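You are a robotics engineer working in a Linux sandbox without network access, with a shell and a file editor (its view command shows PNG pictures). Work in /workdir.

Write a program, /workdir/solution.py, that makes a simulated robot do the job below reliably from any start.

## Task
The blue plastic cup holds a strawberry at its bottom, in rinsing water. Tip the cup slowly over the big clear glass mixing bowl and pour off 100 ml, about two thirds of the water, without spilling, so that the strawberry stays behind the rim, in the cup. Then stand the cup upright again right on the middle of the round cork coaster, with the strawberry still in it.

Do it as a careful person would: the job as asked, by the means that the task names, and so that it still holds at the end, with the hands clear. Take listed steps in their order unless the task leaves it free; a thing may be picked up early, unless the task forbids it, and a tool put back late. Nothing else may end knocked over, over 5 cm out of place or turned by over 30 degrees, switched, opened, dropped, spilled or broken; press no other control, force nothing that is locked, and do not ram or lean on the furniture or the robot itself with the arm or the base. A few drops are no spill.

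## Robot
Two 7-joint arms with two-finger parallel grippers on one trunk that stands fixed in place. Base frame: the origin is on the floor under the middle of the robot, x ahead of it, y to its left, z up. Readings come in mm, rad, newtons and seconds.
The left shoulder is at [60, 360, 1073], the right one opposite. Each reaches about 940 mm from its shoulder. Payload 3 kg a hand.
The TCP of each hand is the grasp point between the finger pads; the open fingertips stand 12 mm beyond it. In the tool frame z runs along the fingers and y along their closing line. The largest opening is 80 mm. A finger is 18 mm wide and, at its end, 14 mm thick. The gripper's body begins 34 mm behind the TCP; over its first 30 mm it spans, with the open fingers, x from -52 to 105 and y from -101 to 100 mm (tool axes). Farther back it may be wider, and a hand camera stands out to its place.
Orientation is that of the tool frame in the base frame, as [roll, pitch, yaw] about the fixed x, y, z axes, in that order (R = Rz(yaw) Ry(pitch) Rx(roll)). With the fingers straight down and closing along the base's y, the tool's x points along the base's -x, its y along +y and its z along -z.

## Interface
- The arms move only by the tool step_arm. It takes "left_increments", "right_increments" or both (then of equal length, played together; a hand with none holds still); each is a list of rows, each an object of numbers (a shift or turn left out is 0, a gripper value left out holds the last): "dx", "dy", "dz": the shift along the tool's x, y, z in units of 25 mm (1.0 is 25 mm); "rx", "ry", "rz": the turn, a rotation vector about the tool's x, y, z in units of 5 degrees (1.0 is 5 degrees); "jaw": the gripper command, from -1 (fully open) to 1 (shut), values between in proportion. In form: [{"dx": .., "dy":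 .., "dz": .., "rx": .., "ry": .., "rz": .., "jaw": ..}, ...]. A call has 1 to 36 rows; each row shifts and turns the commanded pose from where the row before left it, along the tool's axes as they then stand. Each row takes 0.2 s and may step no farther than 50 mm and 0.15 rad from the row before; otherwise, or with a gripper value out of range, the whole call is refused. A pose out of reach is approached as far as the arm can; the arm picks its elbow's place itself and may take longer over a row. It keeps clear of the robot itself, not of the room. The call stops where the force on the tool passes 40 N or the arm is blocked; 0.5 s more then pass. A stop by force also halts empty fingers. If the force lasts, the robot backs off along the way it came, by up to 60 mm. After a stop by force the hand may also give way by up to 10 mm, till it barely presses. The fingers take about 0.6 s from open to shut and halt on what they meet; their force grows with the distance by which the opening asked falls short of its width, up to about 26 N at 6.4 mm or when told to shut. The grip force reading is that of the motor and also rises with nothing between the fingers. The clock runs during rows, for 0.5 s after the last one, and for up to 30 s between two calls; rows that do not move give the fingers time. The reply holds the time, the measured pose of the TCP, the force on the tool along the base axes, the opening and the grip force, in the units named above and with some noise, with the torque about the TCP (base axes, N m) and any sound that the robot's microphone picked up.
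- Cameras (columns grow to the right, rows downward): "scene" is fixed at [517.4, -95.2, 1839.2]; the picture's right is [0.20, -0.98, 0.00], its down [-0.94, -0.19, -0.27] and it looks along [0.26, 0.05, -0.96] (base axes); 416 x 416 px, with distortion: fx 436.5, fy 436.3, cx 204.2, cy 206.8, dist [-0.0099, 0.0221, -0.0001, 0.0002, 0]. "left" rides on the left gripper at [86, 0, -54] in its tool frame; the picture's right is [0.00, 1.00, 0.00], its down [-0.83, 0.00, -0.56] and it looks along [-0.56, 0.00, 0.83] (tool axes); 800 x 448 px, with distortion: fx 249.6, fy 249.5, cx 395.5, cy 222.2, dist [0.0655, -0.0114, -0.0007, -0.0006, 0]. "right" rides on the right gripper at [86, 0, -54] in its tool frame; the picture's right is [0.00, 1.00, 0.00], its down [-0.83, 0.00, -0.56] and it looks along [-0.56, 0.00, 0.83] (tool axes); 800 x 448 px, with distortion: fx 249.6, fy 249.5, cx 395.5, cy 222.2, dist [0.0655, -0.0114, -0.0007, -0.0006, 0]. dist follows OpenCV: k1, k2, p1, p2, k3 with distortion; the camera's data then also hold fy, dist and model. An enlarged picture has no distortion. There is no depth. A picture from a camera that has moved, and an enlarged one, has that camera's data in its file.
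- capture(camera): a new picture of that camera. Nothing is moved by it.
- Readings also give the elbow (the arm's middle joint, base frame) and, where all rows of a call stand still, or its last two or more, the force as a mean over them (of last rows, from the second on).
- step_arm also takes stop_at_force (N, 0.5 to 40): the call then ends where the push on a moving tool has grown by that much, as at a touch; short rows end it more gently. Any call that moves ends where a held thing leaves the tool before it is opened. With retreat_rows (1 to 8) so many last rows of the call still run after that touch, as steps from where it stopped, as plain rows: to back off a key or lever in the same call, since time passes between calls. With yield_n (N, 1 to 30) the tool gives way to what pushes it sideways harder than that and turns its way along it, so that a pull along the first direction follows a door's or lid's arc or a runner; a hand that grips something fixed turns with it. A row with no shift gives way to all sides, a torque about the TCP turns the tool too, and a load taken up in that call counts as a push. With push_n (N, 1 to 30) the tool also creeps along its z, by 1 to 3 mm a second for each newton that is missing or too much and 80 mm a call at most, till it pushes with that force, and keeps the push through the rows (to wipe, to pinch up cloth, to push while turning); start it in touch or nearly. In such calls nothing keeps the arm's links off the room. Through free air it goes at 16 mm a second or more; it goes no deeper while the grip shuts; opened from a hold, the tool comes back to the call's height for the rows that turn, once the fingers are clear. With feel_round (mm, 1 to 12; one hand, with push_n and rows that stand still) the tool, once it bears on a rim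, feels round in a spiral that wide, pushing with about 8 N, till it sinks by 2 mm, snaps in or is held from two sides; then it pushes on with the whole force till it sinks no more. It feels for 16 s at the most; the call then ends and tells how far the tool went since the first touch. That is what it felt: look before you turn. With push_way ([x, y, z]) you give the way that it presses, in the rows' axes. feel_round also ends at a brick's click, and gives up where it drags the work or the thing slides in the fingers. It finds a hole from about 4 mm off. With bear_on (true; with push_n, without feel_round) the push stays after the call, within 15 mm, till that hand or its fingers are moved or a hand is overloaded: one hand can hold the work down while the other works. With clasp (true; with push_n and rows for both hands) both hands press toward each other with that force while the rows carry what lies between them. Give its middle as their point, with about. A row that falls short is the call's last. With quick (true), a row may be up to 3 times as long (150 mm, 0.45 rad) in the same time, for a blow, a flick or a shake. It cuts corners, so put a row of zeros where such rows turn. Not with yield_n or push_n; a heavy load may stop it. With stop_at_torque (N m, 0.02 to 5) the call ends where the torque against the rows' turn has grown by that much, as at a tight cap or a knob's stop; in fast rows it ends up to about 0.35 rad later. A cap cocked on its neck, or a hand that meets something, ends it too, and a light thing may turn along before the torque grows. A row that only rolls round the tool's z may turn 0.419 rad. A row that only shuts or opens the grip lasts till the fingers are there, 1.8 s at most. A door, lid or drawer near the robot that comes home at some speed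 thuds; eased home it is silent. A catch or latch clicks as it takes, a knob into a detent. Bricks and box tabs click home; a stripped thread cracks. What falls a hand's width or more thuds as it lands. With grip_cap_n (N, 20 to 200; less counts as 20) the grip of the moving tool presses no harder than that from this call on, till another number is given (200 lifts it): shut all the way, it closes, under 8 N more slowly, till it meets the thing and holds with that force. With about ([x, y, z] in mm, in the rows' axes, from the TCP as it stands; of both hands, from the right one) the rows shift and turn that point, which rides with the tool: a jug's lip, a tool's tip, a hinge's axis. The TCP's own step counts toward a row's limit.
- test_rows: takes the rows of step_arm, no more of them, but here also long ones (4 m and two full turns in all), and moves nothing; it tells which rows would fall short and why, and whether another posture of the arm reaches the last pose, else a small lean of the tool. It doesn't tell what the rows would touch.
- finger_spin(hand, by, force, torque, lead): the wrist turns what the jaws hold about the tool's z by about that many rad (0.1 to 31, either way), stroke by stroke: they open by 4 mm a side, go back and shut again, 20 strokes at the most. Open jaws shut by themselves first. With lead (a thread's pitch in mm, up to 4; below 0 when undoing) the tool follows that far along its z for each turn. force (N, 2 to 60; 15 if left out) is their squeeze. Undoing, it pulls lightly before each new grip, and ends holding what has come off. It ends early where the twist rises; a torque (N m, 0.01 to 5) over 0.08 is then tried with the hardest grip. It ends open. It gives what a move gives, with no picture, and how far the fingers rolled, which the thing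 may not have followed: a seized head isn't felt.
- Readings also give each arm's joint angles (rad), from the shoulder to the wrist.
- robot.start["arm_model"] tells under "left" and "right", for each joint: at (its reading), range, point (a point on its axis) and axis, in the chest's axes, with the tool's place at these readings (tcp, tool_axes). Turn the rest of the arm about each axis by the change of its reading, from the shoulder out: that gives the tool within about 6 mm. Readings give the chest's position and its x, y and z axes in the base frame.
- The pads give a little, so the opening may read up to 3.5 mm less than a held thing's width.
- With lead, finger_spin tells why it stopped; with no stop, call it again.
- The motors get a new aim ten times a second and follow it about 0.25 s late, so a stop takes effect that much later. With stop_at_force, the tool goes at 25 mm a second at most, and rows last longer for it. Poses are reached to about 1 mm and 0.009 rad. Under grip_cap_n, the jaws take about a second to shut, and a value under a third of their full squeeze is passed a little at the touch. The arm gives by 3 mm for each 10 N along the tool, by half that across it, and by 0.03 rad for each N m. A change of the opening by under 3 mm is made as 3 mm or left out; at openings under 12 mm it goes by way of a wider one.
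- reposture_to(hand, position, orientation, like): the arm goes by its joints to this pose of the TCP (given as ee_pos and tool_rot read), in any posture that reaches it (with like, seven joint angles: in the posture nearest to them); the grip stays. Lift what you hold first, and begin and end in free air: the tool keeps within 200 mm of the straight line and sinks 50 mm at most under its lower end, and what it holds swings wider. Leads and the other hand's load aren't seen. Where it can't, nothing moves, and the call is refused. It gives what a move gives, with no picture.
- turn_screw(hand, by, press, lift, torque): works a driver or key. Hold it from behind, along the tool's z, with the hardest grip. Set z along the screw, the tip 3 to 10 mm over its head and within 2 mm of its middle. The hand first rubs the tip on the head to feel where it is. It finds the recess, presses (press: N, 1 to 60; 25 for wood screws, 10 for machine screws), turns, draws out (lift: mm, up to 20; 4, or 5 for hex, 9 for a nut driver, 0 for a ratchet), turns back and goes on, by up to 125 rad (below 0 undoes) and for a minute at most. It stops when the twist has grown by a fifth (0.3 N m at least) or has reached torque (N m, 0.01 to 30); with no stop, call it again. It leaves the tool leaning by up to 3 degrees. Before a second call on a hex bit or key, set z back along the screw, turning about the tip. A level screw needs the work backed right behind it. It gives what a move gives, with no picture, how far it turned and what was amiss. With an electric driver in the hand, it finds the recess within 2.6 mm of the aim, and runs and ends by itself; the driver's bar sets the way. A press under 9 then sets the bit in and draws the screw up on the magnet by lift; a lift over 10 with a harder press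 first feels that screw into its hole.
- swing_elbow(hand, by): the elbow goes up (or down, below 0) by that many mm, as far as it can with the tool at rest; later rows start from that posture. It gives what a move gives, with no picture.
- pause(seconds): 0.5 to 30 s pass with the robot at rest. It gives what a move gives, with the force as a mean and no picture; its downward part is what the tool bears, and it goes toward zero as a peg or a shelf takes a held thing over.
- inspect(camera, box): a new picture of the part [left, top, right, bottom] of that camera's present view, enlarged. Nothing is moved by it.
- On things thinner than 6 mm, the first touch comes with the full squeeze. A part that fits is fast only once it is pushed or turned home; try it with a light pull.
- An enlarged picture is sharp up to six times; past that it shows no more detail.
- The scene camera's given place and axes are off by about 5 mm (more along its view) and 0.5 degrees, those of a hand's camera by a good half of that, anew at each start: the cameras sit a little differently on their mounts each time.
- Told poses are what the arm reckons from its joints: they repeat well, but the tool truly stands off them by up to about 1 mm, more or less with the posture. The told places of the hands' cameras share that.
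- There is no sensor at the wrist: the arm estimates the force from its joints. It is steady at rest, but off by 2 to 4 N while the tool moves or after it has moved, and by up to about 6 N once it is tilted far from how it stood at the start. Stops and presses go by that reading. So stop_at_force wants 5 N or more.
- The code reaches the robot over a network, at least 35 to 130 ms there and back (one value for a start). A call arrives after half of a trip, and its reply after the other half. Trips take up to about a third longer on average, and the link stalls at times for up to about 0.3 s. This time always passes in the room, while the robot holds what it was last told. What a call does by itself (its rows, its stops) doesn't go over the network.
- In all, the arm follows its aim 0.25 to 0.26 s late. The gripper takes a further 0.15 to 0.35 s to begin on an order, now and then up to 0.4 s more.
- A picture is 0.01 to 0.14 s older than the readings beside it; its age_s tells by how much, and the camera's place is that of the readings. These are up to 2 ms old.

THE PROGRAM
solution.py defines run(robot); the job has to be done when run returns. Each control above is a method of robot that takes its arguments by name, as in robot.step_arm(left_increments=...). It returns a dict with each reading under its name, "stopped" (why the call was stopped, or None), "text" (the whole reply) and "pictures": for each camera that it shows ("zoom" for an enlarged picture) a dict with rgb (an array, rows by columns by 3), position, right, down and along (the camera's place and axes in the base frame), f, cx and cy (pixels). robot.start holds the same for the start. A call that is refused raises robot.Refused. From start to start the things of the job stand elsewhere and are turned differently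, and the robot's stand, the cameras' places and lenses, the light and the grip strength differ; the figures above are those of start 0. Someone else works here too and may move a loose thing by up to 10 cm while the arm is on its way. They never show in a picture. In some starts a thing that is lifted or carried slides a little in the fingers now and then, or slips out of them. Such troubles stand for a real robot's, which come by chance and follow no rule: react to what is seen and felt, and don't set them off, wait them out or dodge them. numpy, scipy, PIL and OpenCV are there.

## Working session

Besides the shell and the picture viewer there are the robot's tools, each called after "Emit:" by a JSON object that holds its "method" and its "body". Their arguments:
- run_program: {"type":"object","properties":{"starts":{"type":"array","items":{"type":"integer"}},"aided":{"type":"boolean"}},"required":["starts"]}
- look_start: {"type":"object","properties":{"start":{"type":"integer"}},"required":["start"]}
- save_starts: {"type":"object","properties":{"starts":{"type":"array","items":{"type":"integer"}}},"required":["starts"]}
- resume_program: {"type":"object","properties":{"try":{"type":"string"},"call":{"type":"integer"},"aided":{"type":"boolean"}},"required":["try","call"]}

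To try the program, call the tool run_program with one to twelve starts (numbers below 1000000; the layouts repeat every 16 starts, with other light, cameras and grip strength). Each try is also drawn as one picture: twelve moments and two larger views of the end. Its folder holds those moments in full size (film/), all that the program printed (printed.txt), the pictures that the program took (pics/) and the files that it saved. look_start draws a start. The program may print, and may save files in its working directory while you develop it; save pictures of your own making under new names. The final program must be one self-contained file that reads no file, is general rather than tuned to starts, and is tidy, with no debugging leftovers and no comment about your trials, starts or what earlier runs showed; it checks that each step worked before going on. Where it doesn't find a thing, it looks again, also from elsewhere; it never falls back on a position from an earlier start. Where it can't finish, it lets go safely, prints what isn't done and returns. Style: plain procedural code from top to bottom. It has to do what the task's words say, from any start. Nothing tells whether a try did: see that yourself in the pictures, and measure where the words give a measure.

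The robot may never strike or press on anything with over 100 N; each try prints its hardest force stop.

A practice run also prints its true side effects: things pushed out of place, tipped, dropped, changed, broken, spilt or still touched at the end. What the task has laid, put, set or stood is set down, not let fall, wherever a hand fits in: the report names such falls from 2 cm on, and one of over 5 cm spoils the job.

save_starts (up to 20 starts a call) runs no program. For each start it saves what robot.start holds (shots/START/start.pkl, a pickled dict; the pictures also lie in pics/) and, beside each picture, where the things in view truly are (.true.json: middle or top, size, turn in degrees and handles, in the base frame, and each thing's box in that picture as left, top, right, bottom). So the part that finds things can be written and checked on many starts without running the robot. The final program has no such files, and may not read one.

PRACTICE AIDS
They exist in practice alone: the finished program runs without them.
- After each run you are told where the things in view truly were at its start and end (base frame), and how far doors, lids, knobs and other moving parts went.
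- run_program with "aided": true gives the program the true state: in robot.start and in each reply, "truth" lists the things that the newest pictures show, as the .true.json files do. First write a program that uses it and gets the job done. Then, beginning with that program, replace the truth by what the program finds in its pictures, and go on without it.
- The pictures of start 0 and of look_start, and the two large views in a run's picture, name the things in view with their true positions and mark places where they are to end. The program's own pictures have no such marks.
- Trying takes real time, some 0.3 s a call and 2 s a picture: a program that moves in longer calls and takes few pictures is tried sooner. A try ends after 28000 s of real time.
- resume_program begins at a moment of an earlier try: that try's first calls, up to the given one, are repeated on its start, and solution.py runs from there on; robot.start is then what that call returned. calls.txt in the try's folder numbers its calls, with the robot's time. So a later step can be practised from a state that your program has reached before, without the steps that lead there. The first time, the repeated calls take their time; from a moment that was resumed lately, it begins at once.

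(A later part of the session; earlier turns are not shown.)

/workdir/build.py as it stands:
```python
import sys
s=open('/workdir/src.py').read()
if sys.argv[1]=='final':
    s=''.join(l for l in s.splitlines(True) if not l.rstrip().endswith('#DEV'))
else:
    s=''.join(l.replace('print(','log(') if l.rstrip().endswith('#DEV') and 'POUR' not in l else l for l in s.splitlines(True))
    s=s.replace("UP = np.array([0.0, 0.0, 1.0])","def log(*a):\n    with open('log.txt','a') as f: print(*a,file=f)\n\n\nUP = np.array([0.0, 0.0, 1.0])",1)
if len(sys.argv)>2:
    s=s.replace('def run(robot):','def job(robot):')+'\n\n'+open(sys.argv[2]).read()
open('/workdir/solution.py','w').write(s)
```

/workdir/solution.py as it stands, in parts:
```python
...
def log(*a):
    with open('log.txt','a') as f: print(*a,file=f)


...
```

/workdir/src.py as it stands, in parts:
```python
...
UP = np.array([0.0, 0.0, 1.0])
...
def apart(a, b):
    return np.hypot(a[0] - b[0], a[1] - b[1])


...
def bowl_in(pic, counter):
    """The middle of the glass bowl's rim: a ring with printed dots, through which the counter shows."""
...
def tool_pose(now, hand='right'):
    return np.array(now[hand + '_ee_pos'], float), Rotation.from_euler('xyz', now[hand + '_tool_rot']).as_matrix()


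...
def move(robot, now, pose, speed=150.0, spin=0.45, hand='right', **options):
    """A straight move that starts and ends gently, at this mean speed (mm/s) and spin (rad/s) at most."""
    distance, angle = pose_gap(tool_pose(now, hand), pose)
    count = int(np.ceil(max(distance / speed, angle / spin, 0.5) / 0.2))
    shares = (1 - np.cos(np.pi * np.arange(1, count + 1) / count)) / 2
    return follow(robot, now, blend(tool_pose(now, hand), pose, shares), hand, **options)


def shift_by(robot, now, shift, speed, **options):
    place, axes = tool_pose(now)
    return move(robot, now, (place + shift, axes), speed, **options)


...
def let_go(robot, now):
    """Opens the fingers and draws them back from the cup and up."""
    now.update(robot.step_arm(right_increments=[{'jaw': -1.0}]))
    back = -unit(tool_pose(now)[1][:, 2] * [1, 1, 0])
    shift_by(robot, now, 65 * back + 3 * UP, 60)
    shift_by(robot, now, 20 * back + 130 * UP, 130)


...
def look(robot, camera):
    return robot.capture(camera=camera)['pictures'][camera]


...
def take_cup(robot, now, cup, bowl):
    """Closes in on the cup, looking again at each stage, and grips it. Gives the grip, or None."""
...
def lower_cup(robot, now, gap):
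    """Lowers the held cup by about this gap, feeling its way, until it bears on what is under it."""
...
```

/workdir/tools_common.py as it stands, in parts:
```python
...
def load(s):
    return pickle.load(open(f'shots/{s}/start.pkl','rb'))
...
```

Emit:
{"method": "run_program", "body": {"starts": [13,14,15,21,22,23,24,25,26,27]}}

```text
start 13: the program ran to its end; ended at 67 s after 74 calls; force stops 0; side effects: none; picture: runs/017_start13/film.png
truly, at the start (base frame, mm): plastic cup middle [700.0, -140.0, 895.0], turned 180.0 degrees; glass mixing bowl middle [887.0, -39.0, 894.0], turned 88.0 degrees; cork coaster middle [700.0, -140.0, 853.0], turned 180.0 degrees; wooden spatula middle [682.0, 224.0, 864.0], turned -4.0 degrees; wooden spatula middle [698.0, 280.0, 864.0], turned -8.0 degrees; table card stand middle [625.0, -540.0, 891.0], turned 140.0 degrees; utensil tray middle [710.0, 247.0, 854.0], turned -6.0 degrees
truly, at the end (base frame, mm): plastic cup middle [700.0, -140.0, 895.0], turned 179.0 degrees; glass mixing bowl middle [887.0, -39.0, 894.0], turned 88.0 degrees; cork coaster middle [700.0, -140.0, 853.0], turned 180.0 degrees; wooden spatula middle [682.0, 224.0, 864.0], turned -4.0 degrees; utensil tray middle [710.0, 247.0, 854.0], turned -6.0 degrees; wooden spatula middle [698.0, 280.0, 864.0], turned -8.0 degrees; table card stand middle [625.0, -540.0, 891.0], turned 140.0 degrees; class sign middle [799.0, -622.0, 1007.0], turned 141.0 degrees
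truly, parts that move: top mould drawer slides from 0 (shut) to 240 (open) mm: 0 at the start, 0 to 0 on the way, 0 at the end
POUR first 47.7 last 61.1 steepest 60.7 room 143.5 held back 6.4 poured 95.8
Poured 96 ml.

start 14: the program ran to its end; ended at 69 s after 74 calls; force stops 0; side effects: none; picture: runs/017_start14/film.png
truly, at the start (base frame, mm): plastic cup middle [700.0, -140.0, 895.0], turned 180.0 degrees; glass mixing bowl middle [903.0, -62.0, 894.0], turned -13.0 degrees; table card stand middle [625.0, -540.0, 891.0], turned 140.0 degrees; cork coaster middle [700.0, -140.0, 853.0], turned 180.0 degrees; class sign middle [799.0, -622.0, 1007.0], turned 141.0 degrees
truly, at the end (base frame, mm): plastic cup middle [700.0, -140.0, 895.0], turned 180.0 degrees; glass mixing bowl middle [903.0, -62.0, 894.0], turned -13.0 degrees; strawberry middle [702.0, -136.0, 870.0], turned -177.0 degrees; cork coaster middle [700.0, -140.0, 853.0], turned 180.0 degrees; wooden spatula middle [682.0, 224.0, 864.0], turned -4.0 degrees; utensil tray middle [710.0, 247.0, 854.0], turned -6.0 degrees; wooden spatula middle [698.0, 280.0, 864.0], turned -8.0 degrees; table card stand middle [625.0, -540.0, 891.0], turned 140.0 degrees; class sign middle [799.0, -622.0, 1007.0], turned 141.0 degrees
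POUR first 48.0 last 61.2 steepest 61.4 room 146.3 held back 5.9 poured 98.3
Poured 98 ml.

start 15: the program ran to its end; ended at 67 s after 74 calls; force stops 0; side effects: none; picture: runs/017_start15/film.png
truly, at the start (base frame, mm): plastic cup middle [700.0, -190.0, 895.0], turned 180.0 degrees; glass mixing bowl middle [919.0, -101.0, 894.0], turned -12.0 degrees; wooden spatula middle [682.0, 174.0, 864.0], turned -4.0 degrees
truly, at the end (base frame, mm): plastic cup middle [699.0, -191.0, 895.0], turned 165.0 degrees; glass mixing bowl middle [919.0, -101.0, 894.0], turned -12.0 degrees; strawberry middle [697.0, -186.0, 870.0], turned 93.0 degrees; cork coaster middle [700.0, -190.0, 853.0], turned 180.0 degrees; wooden spatula middle [682.0, 174.0, 864.0], turned -4.0 degrees; utensil tray middle [710.0, 196.0, 854.0], turned -6.0 degrees; wooden spatula middle [698.0, 230.0, 864.0], turned -8.0 degrees; table card stand middle [625.0, -590.0, 891.0], turned 140.0 degrees; class sign middle [799.0, -673.0, 1007.0], turned 140.0 degrees
truly, parts that move: top mould drawer slides from 0 (shut) to 240 (open) mm: 0 at the start, 0 to 0 on the way, 0 at the end
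POUR first 47.5 last 61.0 steepest 61.6 room 147.9 held back 5.0 poured 100.4
Poured 100 ml.

start 21: the program ran to its end; ended at 71 s after 73 calls; force stops 0; side effects: none; picture: runs/017_start21/film.png
truly, at the start (base frame, mm): plastic cup middle [700.0, -190.0, 895.0], turned 180.0 degrees; glass mixing bowl middle [907.0, -124.0, 894.0], turned 70.0 degrees; wooden spatula middle [682.0, 174.0, 864.0], turned -4.0 degrees; cork coaster middle [700.0, -190.0, 853.0], turned 180.0 degrees; wooden spatula middle [698.0, 230.0, 864.0], turned -8.0 degrees; table card stand middle [625.0, -590.0, 891.0], turned 140.0 degrees; utensil tray middle [710.0, 197.0, 854.0], turned -6.0 degrees
truly, at the end (base frame, mm): plastic cup middle [700.0, -190.0, 895.0], turned 164.0 degrees; glass mixing bowl middle [907.0, -124.0, 894.0], turned 70.0 degrees; strawberry middle [703.0, -187.0, 870.0], turned 142.0 degrees; cork coaster middle [700.0, -190.0, 853.0], turned 180.0 degrees; wooden spatula middle [682.0, 174.0, 864.0], turned -4.0 degrees; utensil tray middle [710.0, 197.0, 854.0], turned -6.0 degrees; wooden spatula middle [698.0, 230.0, 864.0], turned -8.0 degrees; table card stand middle [625.0, -590.0, 891.0], turned 140.0 degrees; class sign middle [799.0, -672.0, 1007.0], turned 141.0 degrees
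POUR first 47.4 last 61.0 steepest 61.0 room 145.7 held back 5.4 poured 98.3
Poured 98 ml.

start 22: the program ran to its end; ended at 90 s after 93 calls; force stops 0; side effects: none; picture: runs/017_start22/film.png
truly, at the start (base frame, mm): plastic cup middle [700.0, -140.0, 895.0], turned 180.0 degrees; glass mixing bowl middle [919.0, -59.0, 894.0], turned 104.0 degrees; wooden spatula middle [682.0, 224.0, 864.0], turned -4.0 degrees; wooden spatula middle [698.0, 280.0, 864.0], turned -8.0 degrees; utensil tray middle [710.0, 247.0, 854.0], turned -6.0 degrees; table card stand middle [625.0, -540.0, 891.0], turned 140.0 degrees; cork coaster middle [700.0, -140.0, 853.0], turned 180.0 degrees
truly, at the end (base frame, mm): plastic cup middle [700.0, -141.0, 895.0], turned 158.0 degrees; glass mixing bowl middle [919.0, -59.0, 894.0], turned 104.0 degrees; strawberry middle [699.0, -134.0, 870.0], turned 134.0 degrees; cork coaster middle [700.0, -140.0, 853.0], turned 180.0 degrees; wooden spatula middle [682.0, 224.0, 864.0], turned -4.0 degrees; utensil tray middle [710.0, 247.0, 854.0], turned -6.0 degrees; wooden spatula middle [698.0, 280.0, 864.0], turned -8.0 degrees; table card stand middle [625.0, -540.0, 891.0], turned 140.0 degrees; class sign middle [799.0, -622.0, 1007.0], turned 141.0 degrees
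truly, parts that move: top mould drawer slides from 0 (shut) to 240 (open) mm: 0 at the start, 0 to 0 on the way, 0 at the end
The cup slipped out of the fingers; water may have been spilt.
POUR first 48.4 last 61.3 steepest 61.5 room 150.2 held back 2.3 poured 101.8
Poured 102 ml.

start 23: the program ran to its end; ended at 66 s after 74 calls; force stops 0; side effects: none; picture: runs/017_start23/film.png
truly, at the start (base frame, mm): plastic cup middle [700.0, -140.0, 895.0], turned 180.0 degrees; glass mixing bowl middle [891.0, -55.0, 894.0], turned 83.0 degrees; wooden spatula middle [682.0, 224.0, 864.0], turned -4.0 degrees; wooden spatula middle [698.0, 280.0, 864.0], turned -8.0 degrees; cork coaster middle [700.0, -140.0, 853.0], turned 180.0 degrees; table card stand middle [625.0, -540.0, 891.0], turned 140.0 degrees; utensil tray middle [710.0, 246.0, 854.0], turned -6.0 degrees
truly, at the end (base frame, mm): plastic cup middle [700.0, -141.0, 895.0], turned 180.0 degrees; glass mixing bowl middle [891.0, -55.0, 894.0], turned 83.0 degrees; strawberry middle [705.0, -136.0, 870.0], turned -168.0 degrees; cork coaster middle [700.0, -140.0, 853.0], turned 180.0 degrees; wooden spatula middle [682.0, 224.0, 864.0], turned -4.0 degrees; utensil tray middle [710.0, 246.0, 854.0], turned -6.0 degrees; wooden spatula middle [698.0, 280.0, 864.0], turned -8.0 degrees; table card stand middle [625.0, -540.0, 891.0], turned 140.0 degrees; class sign middle [799.0, -623.0, 1007.0], turned 140.0 degrees
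truly, parts that move: top mould drawer slides from 0 (shut) to 240 (open) mm: 0 at the start, 0 to 0 on the way, 0 at the end
POUR first 48.0 last 61.2 steepest 61.4 room 148.5 held back 3.8 poured 100.6
Poured 101 ml.

start 24: the program ran to its end; ended at 68 s after 74 calls; force stops 0; side effects: none; picture: runs/017_start24/film.png
truly, at the start (base frame, mm): plastic cup middle [700.0, -90.0, 895.0], turned 180.0 degrees; glass mixing bowl middle [911.0, -17.0, 894.0], turned -6.0 degrees; table card stand middle [625.0, -490.0, 891.0], turned 140.0 degrees; cork coaster middle [700.0, -90.0, 853.0], turned 180.0 degrees; wooden spatula middle [682.0, 274.0, 864.0], turned -4.0 degrees; class sign middle [799.0, -572.0, 1007.0], turned 141.0 degrees; wooden spatula middle [698.0, 330.0, 864.0], turned -8.0 degrees; utensil tray middle [710.0, 297.0, 854.0], turned -6.0 degrees
truly, at the end (base frame, mm): plastic cup middle [700.0, -90.0, 895.0], turned 179.0 degrees; glass mixing bowl middle [911.0, -17.0, 894.0], turned -5.0 degrees; strawberry middle [703.0, -86.0, 870.0], turned -178.0 degrees; cork coaster middle [700.0, -90.0, 853.0], turned 180.0 degrees; wooden spatula middle [682.0, 274.0, 864.0], turned -4.0 degrees; utensil tray middle [710.0, 297.0, 854.0], turned -6.0 degrees; wooden spatula middle [698.0, 330.0, 864.0], turned -8.0 degrees; table card stand middle [625.0, -490.0, 891.0], turned 140.0 degrees; class sign middle [799.0, -572.0, 1007.0], turned 141.0 degrees
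truly, parts that move: top mould drawer slides from 0 (shut) to 240 (open) mm: 0 at the start, 0 to 0 on the way, 0 at the end
POUR first 47.4 last 61.0 steepest 61.3 room 147.3 held back 4.7 poured 100.0
Poured 100 ml.

start 25: the program ran to its end; ended at 105 s after 111 calls; force stops 0; side effects: none; picture: runs/017_start25/film.png
truly, at the start (base frame, mm): plastic cup middle [700.0, -90.0, 895.0], turned 180.0 degrees; glass mixing bowl middle [917.0, -13.0, 894.0], turned 93.0 degrees; cork coaster middle [700.0, -90.0, 853.0], turned 180.0 degrees; wooden spatula middle [682.0, 274.0, 864.0], turned -4.0 degrees; table card stand middle [625.0, -490.0, 891.0], turned 140.0 degrees
truly, at the end (base frame, mm): plastic cup middle [700.0, -90.0, 895.0], turned 171.0 degrees; glass mixing bowl middle [917.0, -13.0, 894.0], turned 94.0 degrees; strawberry middle [698.0, -79.0, 871.0], turned 108.0 degrees; cork coaster middle [700.0, -90.0, 853.0], turned -180.0 degrees; wooden spatula middle [682.0, 274.0, 864.0], turned -4.0 degrees; utensil tray middle [710.0, 297.0, 854.0], turned -6.0 degrees; wooden spatula middle [698.0, 330.0, 864.0], turned -8.0 degrees; table card stand middle [625.0, -490.0, 891.0], turned 140.0 degrees; class sign middle [799.0, -572.0, 1007.0], turned 141.0 degrees
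The cup slipped out of the fingers; water may have been spilt.
POUR first 48.0 last 61.2 steepest 60.8 room 143.3 held back 7.1 poured 95.4
POUR first 48.0 last 61.5 steepest 61.4 room 151.2 held back 1.0 poured 103.2
Poured 103 ml.

start 26: the program ran to its end; ended at 68 s after 74 calls; force stops 0; side effects: none; picture: runs/017_start26/film.png
truly, at the start (base frame, mm): plastic cup middle [700.0, -140.0, 895.0], turned 180.0 degrees; glass mixing bowl middle [910.0, -34.0, 894.0], turned -8.0 degrees; wooden spatula middle [682.0, 224.0, 864.0], turned -4.0 degrees; wooden spatula middle [698.0, 280.0, 864.0], turned -8.0 degrees; utensil tray middle [710.0, 247.0, 854.0], turned -6.0 degrees
truly, at the end (base frame, mm): plastic cup middle [700.0, -142.0, 895.0], turned 180.0 degrees; glass mixing bowl middle [910.0, -34.0, 894.0], turned -8.0 degrees; strawberry middle [703.0, -138.0, 870.0], turned -165.0 degrees; cork coaster middle [700.0, -140.0, 853.0], turned 180.0 degrees; wooden spatula middle [682.0, 224.0, 864.0], turned -4.0 degrees; utensil tray middle [710.0, 247.0, 854.0], turned -6.0 degrees; wooden spatula middle [698.0, 280.0, 864.0], turned -8.0 degrees; table card stand middle [625.0, -540.0, 891.0], turned 140.0 degrees; class sign middle [799.0, -622.0, 1007.0], turned 141.0 degrees
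truly, parts that move: top mould drawer slides from 0 (shut) to 240 (open) mm: 0 at the start, 0 to 0 on the way, 0 at the end
POUR first 47.8 last 61.1 steepest 60.5 room 148.3 held back 1.0 poured 100.5
Poured 100 ml.

start 27: the program ran to its end; ended at 67 s after 73 calls; force stops 0; side effects: none; picture: runs/017_start27/film.png
truly, at the start (base frame, mm): plastic cup middle [700.0, -90.0, 895.0], turned 180.0 degrees; glass mixing bowl middle [904.0, 7.0, 894.0], turned -1.0 degrees; wooden spatula middle [682.0, 274.0, 864.0], turned -4.0 degrees; wooden spatula middle [698.0, 330.0, 864.0], turned -8.0 degrees; utensil tray middle [710.0, 296.0, 854.0], turned -6.0 degrees
truly, at the end (base frame, mm): plastic cup middle [700.0, -90.0, 895.0], turned 179.0 degrees; glass mixing bowl middle [904.0, 7.0, 894.0], turned -1.0 degrees; strawberry middle [702.0, -85.0, 870.0], turned -180.0 degrees; cork coaster middle [700.0, -90.0, 853.0], turned 180.0 degrees; wooden spatula middle [682.0, 274.0, 864.0], turned -4.0 degrees; utensil tray middle [710.0, 296.0, 854.0], turned -6.0 degrees; wooden spatula middle [698.0, 330.0, 864.0], turned -8.0 degrees; table card stand middle [625.0, -490.0, 891.0], turned 140.0 degrees; class sign middle [799.0, -573.0, 1007.0], turned 140.0 degrees
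truly, parts that move: top mould drawer slides from 0 (shut) to 240 (open) mm: 0 at the start, 0 to 0 on the way, 0 at the end
POUR first 47.8 last 61.1 steepest 61.0 room 146.5 held back 4.5 poured 98.7
Poured 99 ml.
```

```bash
cd /workdir; P=runs/017_start26/pics; ls $P/*.png | sed 's#.*/##' | tr '\n' ' '; grep -h 'slip\|left the tool' runs/017_start2[25]/log.txt | cut -c1-80; grep -h berry runs/017*/log.txt
```

```text
000_left.png 000_right.png 000_scene.png 001_scene.png 002_zoom.png 003_scene.png 005_left.png 006_zoom.png 007_left.png 011_right.png 013_right.png 014_right.png 016_right.png 018_right.png 022_right.png 023_left.png 027_right.png 028_left.png 030_right.png 031_zoom.png 033_zoom.png 037_right.png 038_left.png 040_right.png 041_left.png 044_right.png 045_left.png 048_right.png 049_left.png 054_right.png 055_right.png 056_zoom.png 058_zoom.png 059_right.png 060_left.png 061_left.png 062_zoom.png 066_right.png 068_right.png 069_left.png 070_zoom.png 075_left.png 076_zoom.png 081_left.png 082_zoom.png 083_left.png 084_zoom.png   t 21.6 right [ 697.1 -143.2  984.7] [ -0.2   0.7 -28.4] [0.075, 0.379, 0.098, 
  t 20.9 right [697.8 -93.4 965.3] [  0.   -0.5 -45. ] [0.14, 0.461, 0.108, 2.02
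   berry 0.048 [-0.07  0.04  0.11]
   berry 0.061 [-0.06  0.06  0.13]
   berry 0.065 [-0.09  0.05  0.24]
   berry 0.072 [-0.06  0.07  0.14]
   berry 0.032 [-0.1   0.02  0.11]
   berry 0.059 [-0.06  0.05  0.13]
   berry 0.061 [-0.05  0.05  0.12]
   berry 0.048 [-0.09  0.04  0.23]
   berry 0.071 [-0.06  0.06  0.14]
   berry 0.058 [-0.07  0.05  0.12]
```

View /workdir/runs/017_start26/film.png

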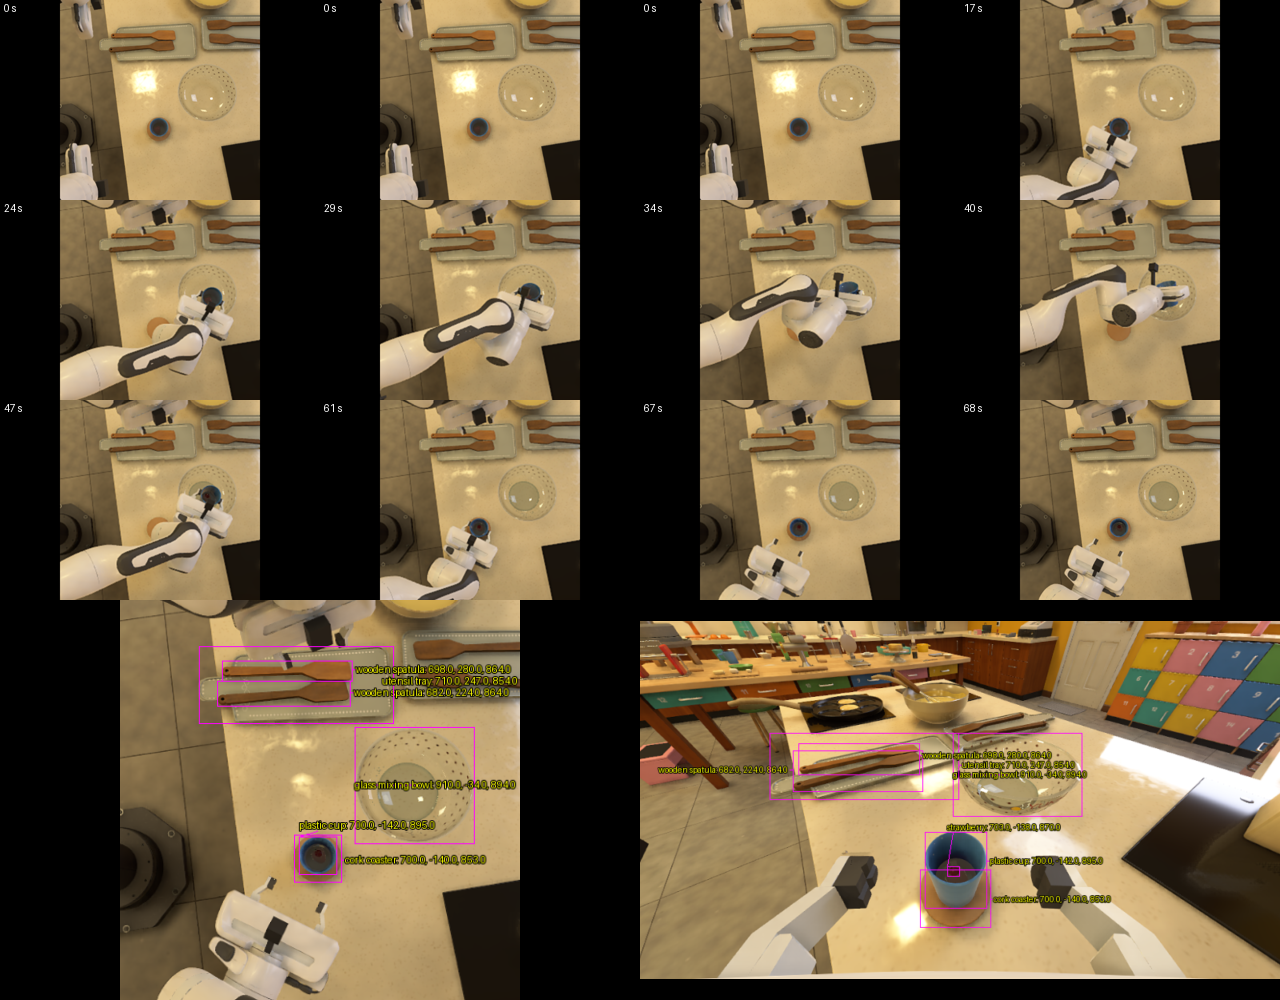

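```bash
cd /workdir && P=runs/017_start26/pics; python3 - <<'EOF'
import cv2,numpy as np
P='runs/017_start26/pics/'
L=[cv2.resize(cv2.imread(P+n+'_left.png')[130:330,340:640],(672,448),interpolation=cv2.INTER_CUBIC) for n in ('041','049')]
R=[cv2.imread(P+n+'_right.png') for n in ('040','048')]
cv2.imwrite('m.png',np.vstack([np.hstack([l,r]) for l,r in zip(L,R)]))
EOF
```

```text
(no output)
```

View /workdir/m.png

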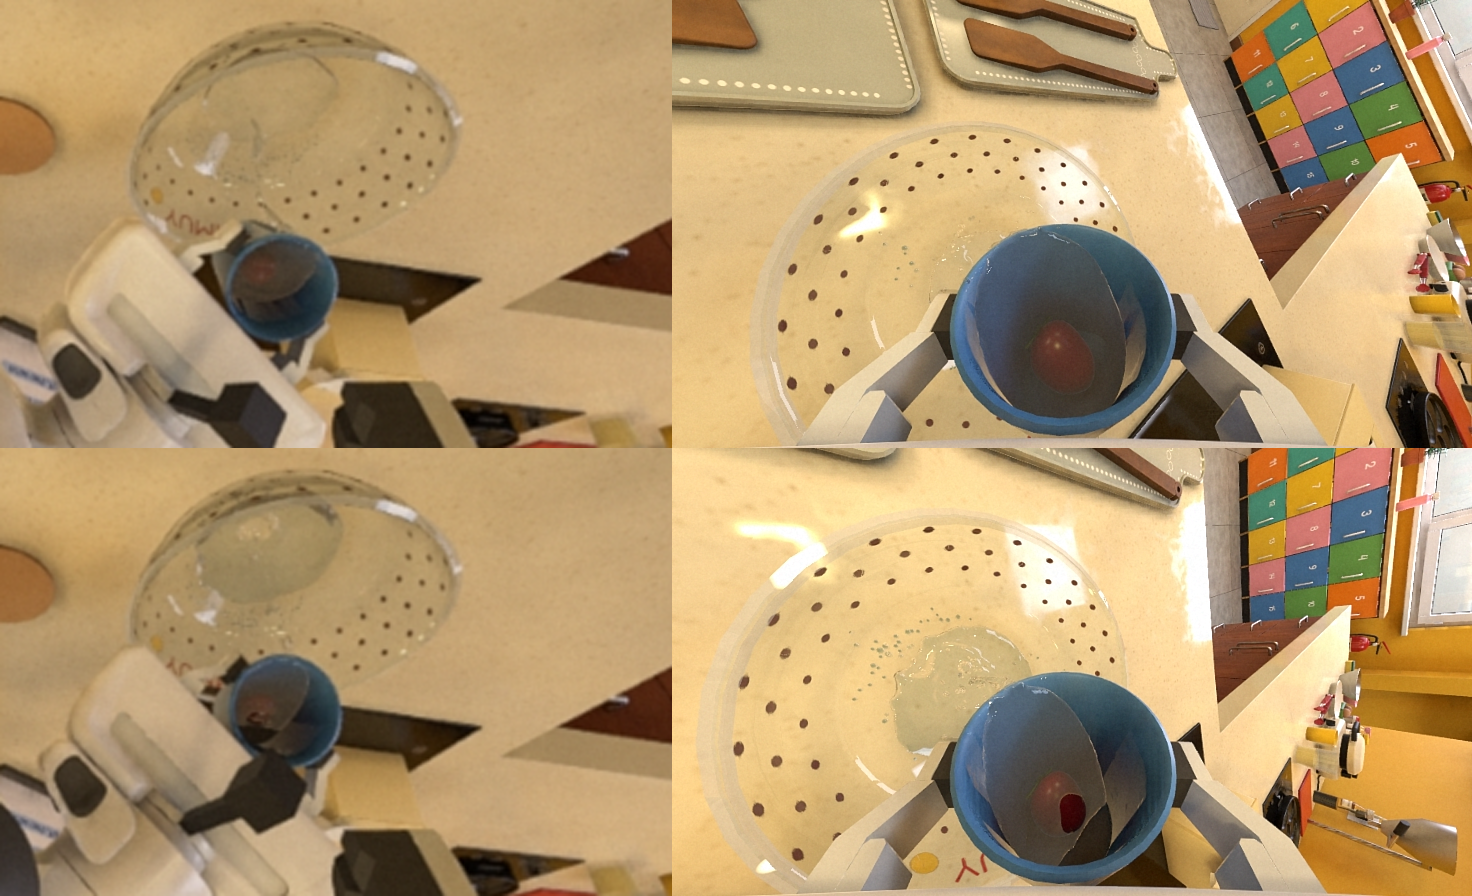

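```bash
cd /workdir && cat > h_move.py <<'EOF'
class Proxy:
    def __init__(self, robot, start):
        self._r, self.start = robot, start
    def __getattr__(self, k):
        return getattr(self._r, k)


def run(robot):
    global find_cup
    now = dict(robot.start)
    home = tool_pose(now)
    cup = find_cup(robot, ['scene'])
    counter = 850.0
    bowl = bowl_in(look(robot, 'scene'), counter)
    key = min(WAYS, key=lambda k: apart(k, [t for t in robot.start['truth'] if 'glass' in t['name']][0]['centre']))
    way, stale = np.array(WAYS[key][:2] + (0.0,)), WAYS[key][2]
    print('harness', way, stale)
    cup = np.array([700.0, min((-90, -140, -190), key=lambda y: abs(y - cup[1])), 934.0])
    grip = take_cup(robot, now, cup, bowl)
    shift_by(robot, now, 8 * UP, 20)
    shift_by(robot, now, way, 50)
    lower_cup(robot, now, 14)
    let_go(robot, now)
    move(robot, now, home)
    real, count = find_cup, [0]
    def patched(robot, cameras, expected=None):
        count[0] += 1
        return cup.copy() if count[0] <= stale else real(robot, cameras, expected)
    find_cup = patched
    log('=== job')
    job(Proxy(robot, now))


WAYS = {(907, -19): (0.0, -100.0, 2), (917, -33): (0.0, 100.0, 2), (904, -97): (-100.0, 0.0, 2), (919, -30): (70.0, -70.0, 0),
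        (907, -124): (55.0, 20.0, 2), (919, -59): (-70.0, -70.0, 0)}
EOF
python3 build.py dev h_move.py && python3 -c "import solution"; python3 - <<'EOF'
import pickle
s=pickle.load(open('/workdir/shots/0/start.pkl','rb')); print(s.keys())
EOF
```

```text
dict_keys(['stopped', 'text', 'time_s', 'left_ee_pos', 'left_tool_rot', 'left_contact_force', 'left_ft_torque', 'left_finger_gap', 'left_gripper_force', 'left_joint angles', 'left_elbow', 'right_ee_pos', 'right_tool_rot', 'right_contact_force', 'right_ft_torque', 'right_finger_gap', 'right_gripper_force', 'right_joint angles', 'right_elbow', 'chest position', 'chest axes', 'pictures', 'arm_model'])
```

Emit:
{"method": "run_program", "body": {"starts": [0,1,2,3,5,6], "aided": true}}

```text
start 0: the program ran to its end; ended at 114 s after 100 calls; force stops 0; side effects: none; picture: runs/018_start0/film.png
truly, at the start (base frame, mm): plastic cup middle [700.0, -90.0, 895.0], turned 180.0 degrees; glass mixing bowl middle [907.0, -19.0, 894.0], turned -86.0 degrees; wooden spatula middle [682.0, 274.0, 864.0], turned -4.0 degrees; wooden spatula middle [698.0, 330.0, 864.0], turned -8.0 degrees; utensil tray middle [710.0, 296.0, 854.0], turned -6.0 degrees; cork coaster middle [700.0, -90.0, 853.0], turned 180.0 degrees; table card stand middle [625.0, -490.0, 891.0], turned 140.0 degrees
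truly, at the end (base frame, mm): plastic cup middle [700.0, -92.0, 895.0], turned -172.0 degrees; glass mixing bowl middle [907.0, -19.0, 894.0], turned -86.0 degrees; strawberry middle [706.0, -84.0, 870.0], turned -115.0 degrees; cork coaster middle [700.0, -90.0, 853.0], turned 180.0 degrees; wooden spatula middle [682.0, 274.0, 864.0], turned -4.0 degrees; utensil tray middle [710.0, 296.0, 854.0], turned -6.0 degrees; wooden spatula middle [698.0, 330.0, 864.0], turned -8.0 degrees; table card stand middle [625.0, -490.0, 891.0], turned 140.0 degrees; class sign middle [799.0, -573.0, 1007.0], turned 140.0 degrees
truly, parts that move: top mould drawer slides from 0 (shut) to 240 (open) mm: 0 at the start, 0 to 0 on the way, 0 at the end
harness [   0. -100.    0.] 2
POUR first 47.7 last 61.1 steepest 61.2 room 147.5 held back 4.1 poured 99.8
Poured 100 ml.

start 1: the program ran to its end; ended at 111 s after 102 calls; force stops 0; side effects: none; picture: runs/018_start1/film.png
truly, at the start (base frame, mm): plastic cup middle [700.0, -140.0, 895.0], turned 180.0 degrees; glass mixing bowl middle [917.0, -33.0, 894.0], turned -15.0 degrees; cork coaster middle [700.0, -140.0, 853.0], turned 180.0 degrees; wooden spatula middle [682.0, 224.0, 864.0], turned -4.0 degrees; wooden spatula middle [698.0, 280.0, 864.0], turned -8.0 degrees; utensil tray middle [710.0, 246.0, 854.0], turned -6.0 degrees; table card stand middle [625.0, -540.0, 891.0], turned 140.0 degrees
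truly, at the end (base frame, mm): plastic cup middle [700.0, -139.0, 895.0], turned 168.0 degrees; glass mixing bowl middle [917.0, -33.0, 894.0], turned -15.0 degrees; strawberry middle [700.0, -130.0, 870.0], turned 112.0 degrees; cork coaster middle [700.0, -140.0, 853.0], turned -180.0 degrees; wooden spatula middle [682.0, 224.0, 864.0], turned -4.0 degrees; utensil tray middle [710.0, 246.0, 854.0], turned -6.0 degrees; wooden spatula middle [698.0, 280.0, 864.0], turned -8.0 degrees; table card stand middle [625.0, -540.0, 891.0], turned 140.0 degrees; class sign middle [799.0, -623.0, 1007.0], turned 140.0 degrees
truly, parts that move: top mould drawer slides from 0 (shut) to 240 (open) mm: 0 at the start, 0 to 0 on the way, 0 at the end
harness [  0. 100.   0.] 2
POUR first 47.8 last 61.1 steepest 62.2 room 150.1 held back 4.7 poured 102.3
Poured 102 ml.

start 2: the program ran to its end; ended at 110 s after 98 calls; force stops 0; side effects: none; picture: runs/018_start2/film.png
truly, at the start (base frame, mm): plastic cup middle [700.0, -190.0, 895.0], turned 180.0 degrees; glass mixing bowl middle [904.0, -97.0, 894.0], turned 91.0 degrees; wooden spatula middle [682.0, 174.0, 864.0], turned -4.0 degrees; wooden spatula middle [698.0, 230.0, 864.0], turned -8.0 degrees; utensil tray middle [710.0, 197.0, 854.0], turned -6.0 degrees
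truly, at the end (base frame, mm): plastic cup middle [700.0, -190.0, 895.0], turned 177.0 degrees; glass mixing bowl middle [904.0, -97.0, 894.0], turned 91.0 degrees; strawberry middle [704.0, -186.0, 870.0], turned 124.0 degrees; cork coaster middle [700.0, -190.0, 853.0], turned 180.0 degrees; wooden spatula middle [682.0, 174.0, 864.0], turned -4.0 degrees; utensil tray middle [710.0, 197.0, 854.0], turned -6.0 degrees; wooden spatula middle [698.0, 230.0, 864.0], turned -8.0 degrees; table card stand middle [625.0, -590.0, 891.0], turned 140.0 degrees
truly, parts that move: top mould drawer slides from 0 (shut) to 240 (open) mm: 0 at the start, 0 to 0 on the way, 0 at the end
harness [-100.    0.    0.] 2
POUR first 47.7 last 61.1 steepest 61.3 room 148.7 held back 3.2 poured 101.0
Poured 101 ml.

start 3: the program ran to its end; ended at 105 s after 103 calls; force stops 0; side effects: none; picture: runs/018_start3/film.png
truly, at the start (base frame, mm): plastic cup middle [700.0, -90.0, 895.0], turned 180.0 degrees; glass mixing bowl middle [919.0, -30.0, 894.0], turned -8.0 degrees; wooden spatula middle [682.0, 274.0, 864.0], turned -4.0 degrees; wooden spatula middle [698.0, 330.0, 864.0], turned -8.0 degrees; utensil tray middle [710.0, 296.0, 854.0], turned -6.0 degrees; table card stand middle [625.0, -490.0, 891.0], turned 140.0 degrees
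truly, at the end (base frame, mm): plastic cup middle [700.0, -90.0, 895.0], turned -174.0 degrees; glass mixing bowl middle [919.0, -30.0, 894.0], turned -8.0 degrees; cork coaster middle [700.0, -90.0, 853.0], turned 180.0 degrees; wooden spatula middle [682.0, 274.0, 864.0], turned -4.0 degrees; utensil tray middle [710.0, 296.0, 854.0], turned -6.0 degrees; wooden spatula middle [698.0, 330.0, 864.0], turned -8.0 degrees; table card stand middle [625.0, -490.0, 891.0], turned 140.0 degrees; class sign middle [799.0, -573.0, 1007.0], turned 140.0 degrees
truly, parts that move: top mould drawer slides from 0 (shut) to 240 (open) mm: 0 at the start, 0 to 0 on the way, 0 at the end; middle hob power key slides from 0 (shut) to 2 (open) mm: -0 at the start, -0 to -0 on the way, -0 at the end
harness [ 70. -70.   0.] 0
POUR first 47.8 last 61.1 steepest 60.9 room 145.8 held back 4.8 poured 98.0
Poured 98 ml.

start 5: the program ran to its end; ended at 134 s after 143 calls; force stops 0; side effects: none; picture: runs/018_start5/film.png
truly, at the start (base frame, mm): plastic cup middle [700.0, -190.0, 895.0], turned 180.0 degrees; glass mixing bowl middle [907.0, -124.0, 894.0], turned 70.0 degrees; wooden spatula middle [682.0, 174.0, 864.0], turned -4.0 degrees; wooden spatula middle [698.0, 230.0, 864.0], turned -8.0 degrees; utensil tray middle [710.0, 197.0, 854.0], turned -6.0 degrees
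truly, at the end (base frame, mm): plastic cup middle [699.0, -191.0, 895.0], turned -180.0 degrees; glass mixing bowl middle [908.0, -124.0, 894.0], turned 71.0 degrees; strawberry middle [694.0, -190.0, 870.0], turned -170.0 degrees; cork coaster middle [700.0, -190.0, 853.0], turned 180.0 degrees; wooden spatula middle [682.0, 174.0, 864.0], turned -4.0 degrees; utensil tray middle [710.0, 197.0, 854.0], turned -6.0 degrees; wooden spatula middle [698.0, 230.0, 864.0], turned -8.0 degrees; table card stand middle [625.0, -590.0, 891.0], turned 140.0 degrees
truly, parts that move: top mould drawer slides from 0 (shut) to 240 (open) mm: 0 at the start, 0 to 0 on the way, 0 at the end
harness [55. 20.  0.] 2
POUR first 47.2 last 60.9 steepest 60.7 room 147.2 held back 2.7 poured 100.0
Poured 100 ml.

start 6: the program ran to its end; ended at 110 s after 103 calls; force stops 0; side effects: none; picture: runs/018_start6/film.png
truly, at the start (base frame, mm): plastic cup middle [700.0, -140.0, 895.0], turned 180.0 degrees; glass mixing bowl middle [919.0, -59.0, 894.0], turned 104.0 degrees; table card stand middle [625.0, -540.0, 891.0], turned 140.0 degrees; cork coaster middle [700.0, -140.0, 853.0], turned 180.0 degrees; wooden spatula middle [682.0, 224.0, 864.0], turned -4.0 degrees; wooden spatula middle [698.0, 280.0, 864.0], turned -8.0 degrees; utensil tray middle [710.0, 247.0, 854.0], turned -6.0 degrees
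truly, at the end (base frame, mm): plastic cup middle [700.0, -140.0, 895.0], turned -177.0 degrees; glass mixing bowl middle [919.0, -59.0, 894.0], turned 104.0 degrees; strawberry middle [704.0, -134.0, 870.0], turned -178.0 degrees; cork coaster middle [700.0, -140.0, 853.0], turned -180.0 degrees; wooden spatula middle [682.0, 224.0, 864.0], turned -4.0 degrees; utensil tray middle [710.0, 247.0, 854.0], turned -6.0 degrees; wooden spatula middle [698.0, 280.0, 864.0], turned -8.0 degrees; table card stand middle [625.0, -540.0, 891.0], turned 140.0 degrees; class sign middle [799.0, -622.0, 1007.0], turned 141.0 degrees
truly, parts that move: top mould drawer slides from 0 (shut) to 240 (open) mm: 0 at the start, 0 to 0 on the way, 0 at the end
harness [-70. -70.   0.] 0
POUR first 48.3 last 61.3 steepest 62.0 room 153.9 held back 0.4 poured 105.6
Poured 106 ml.
```

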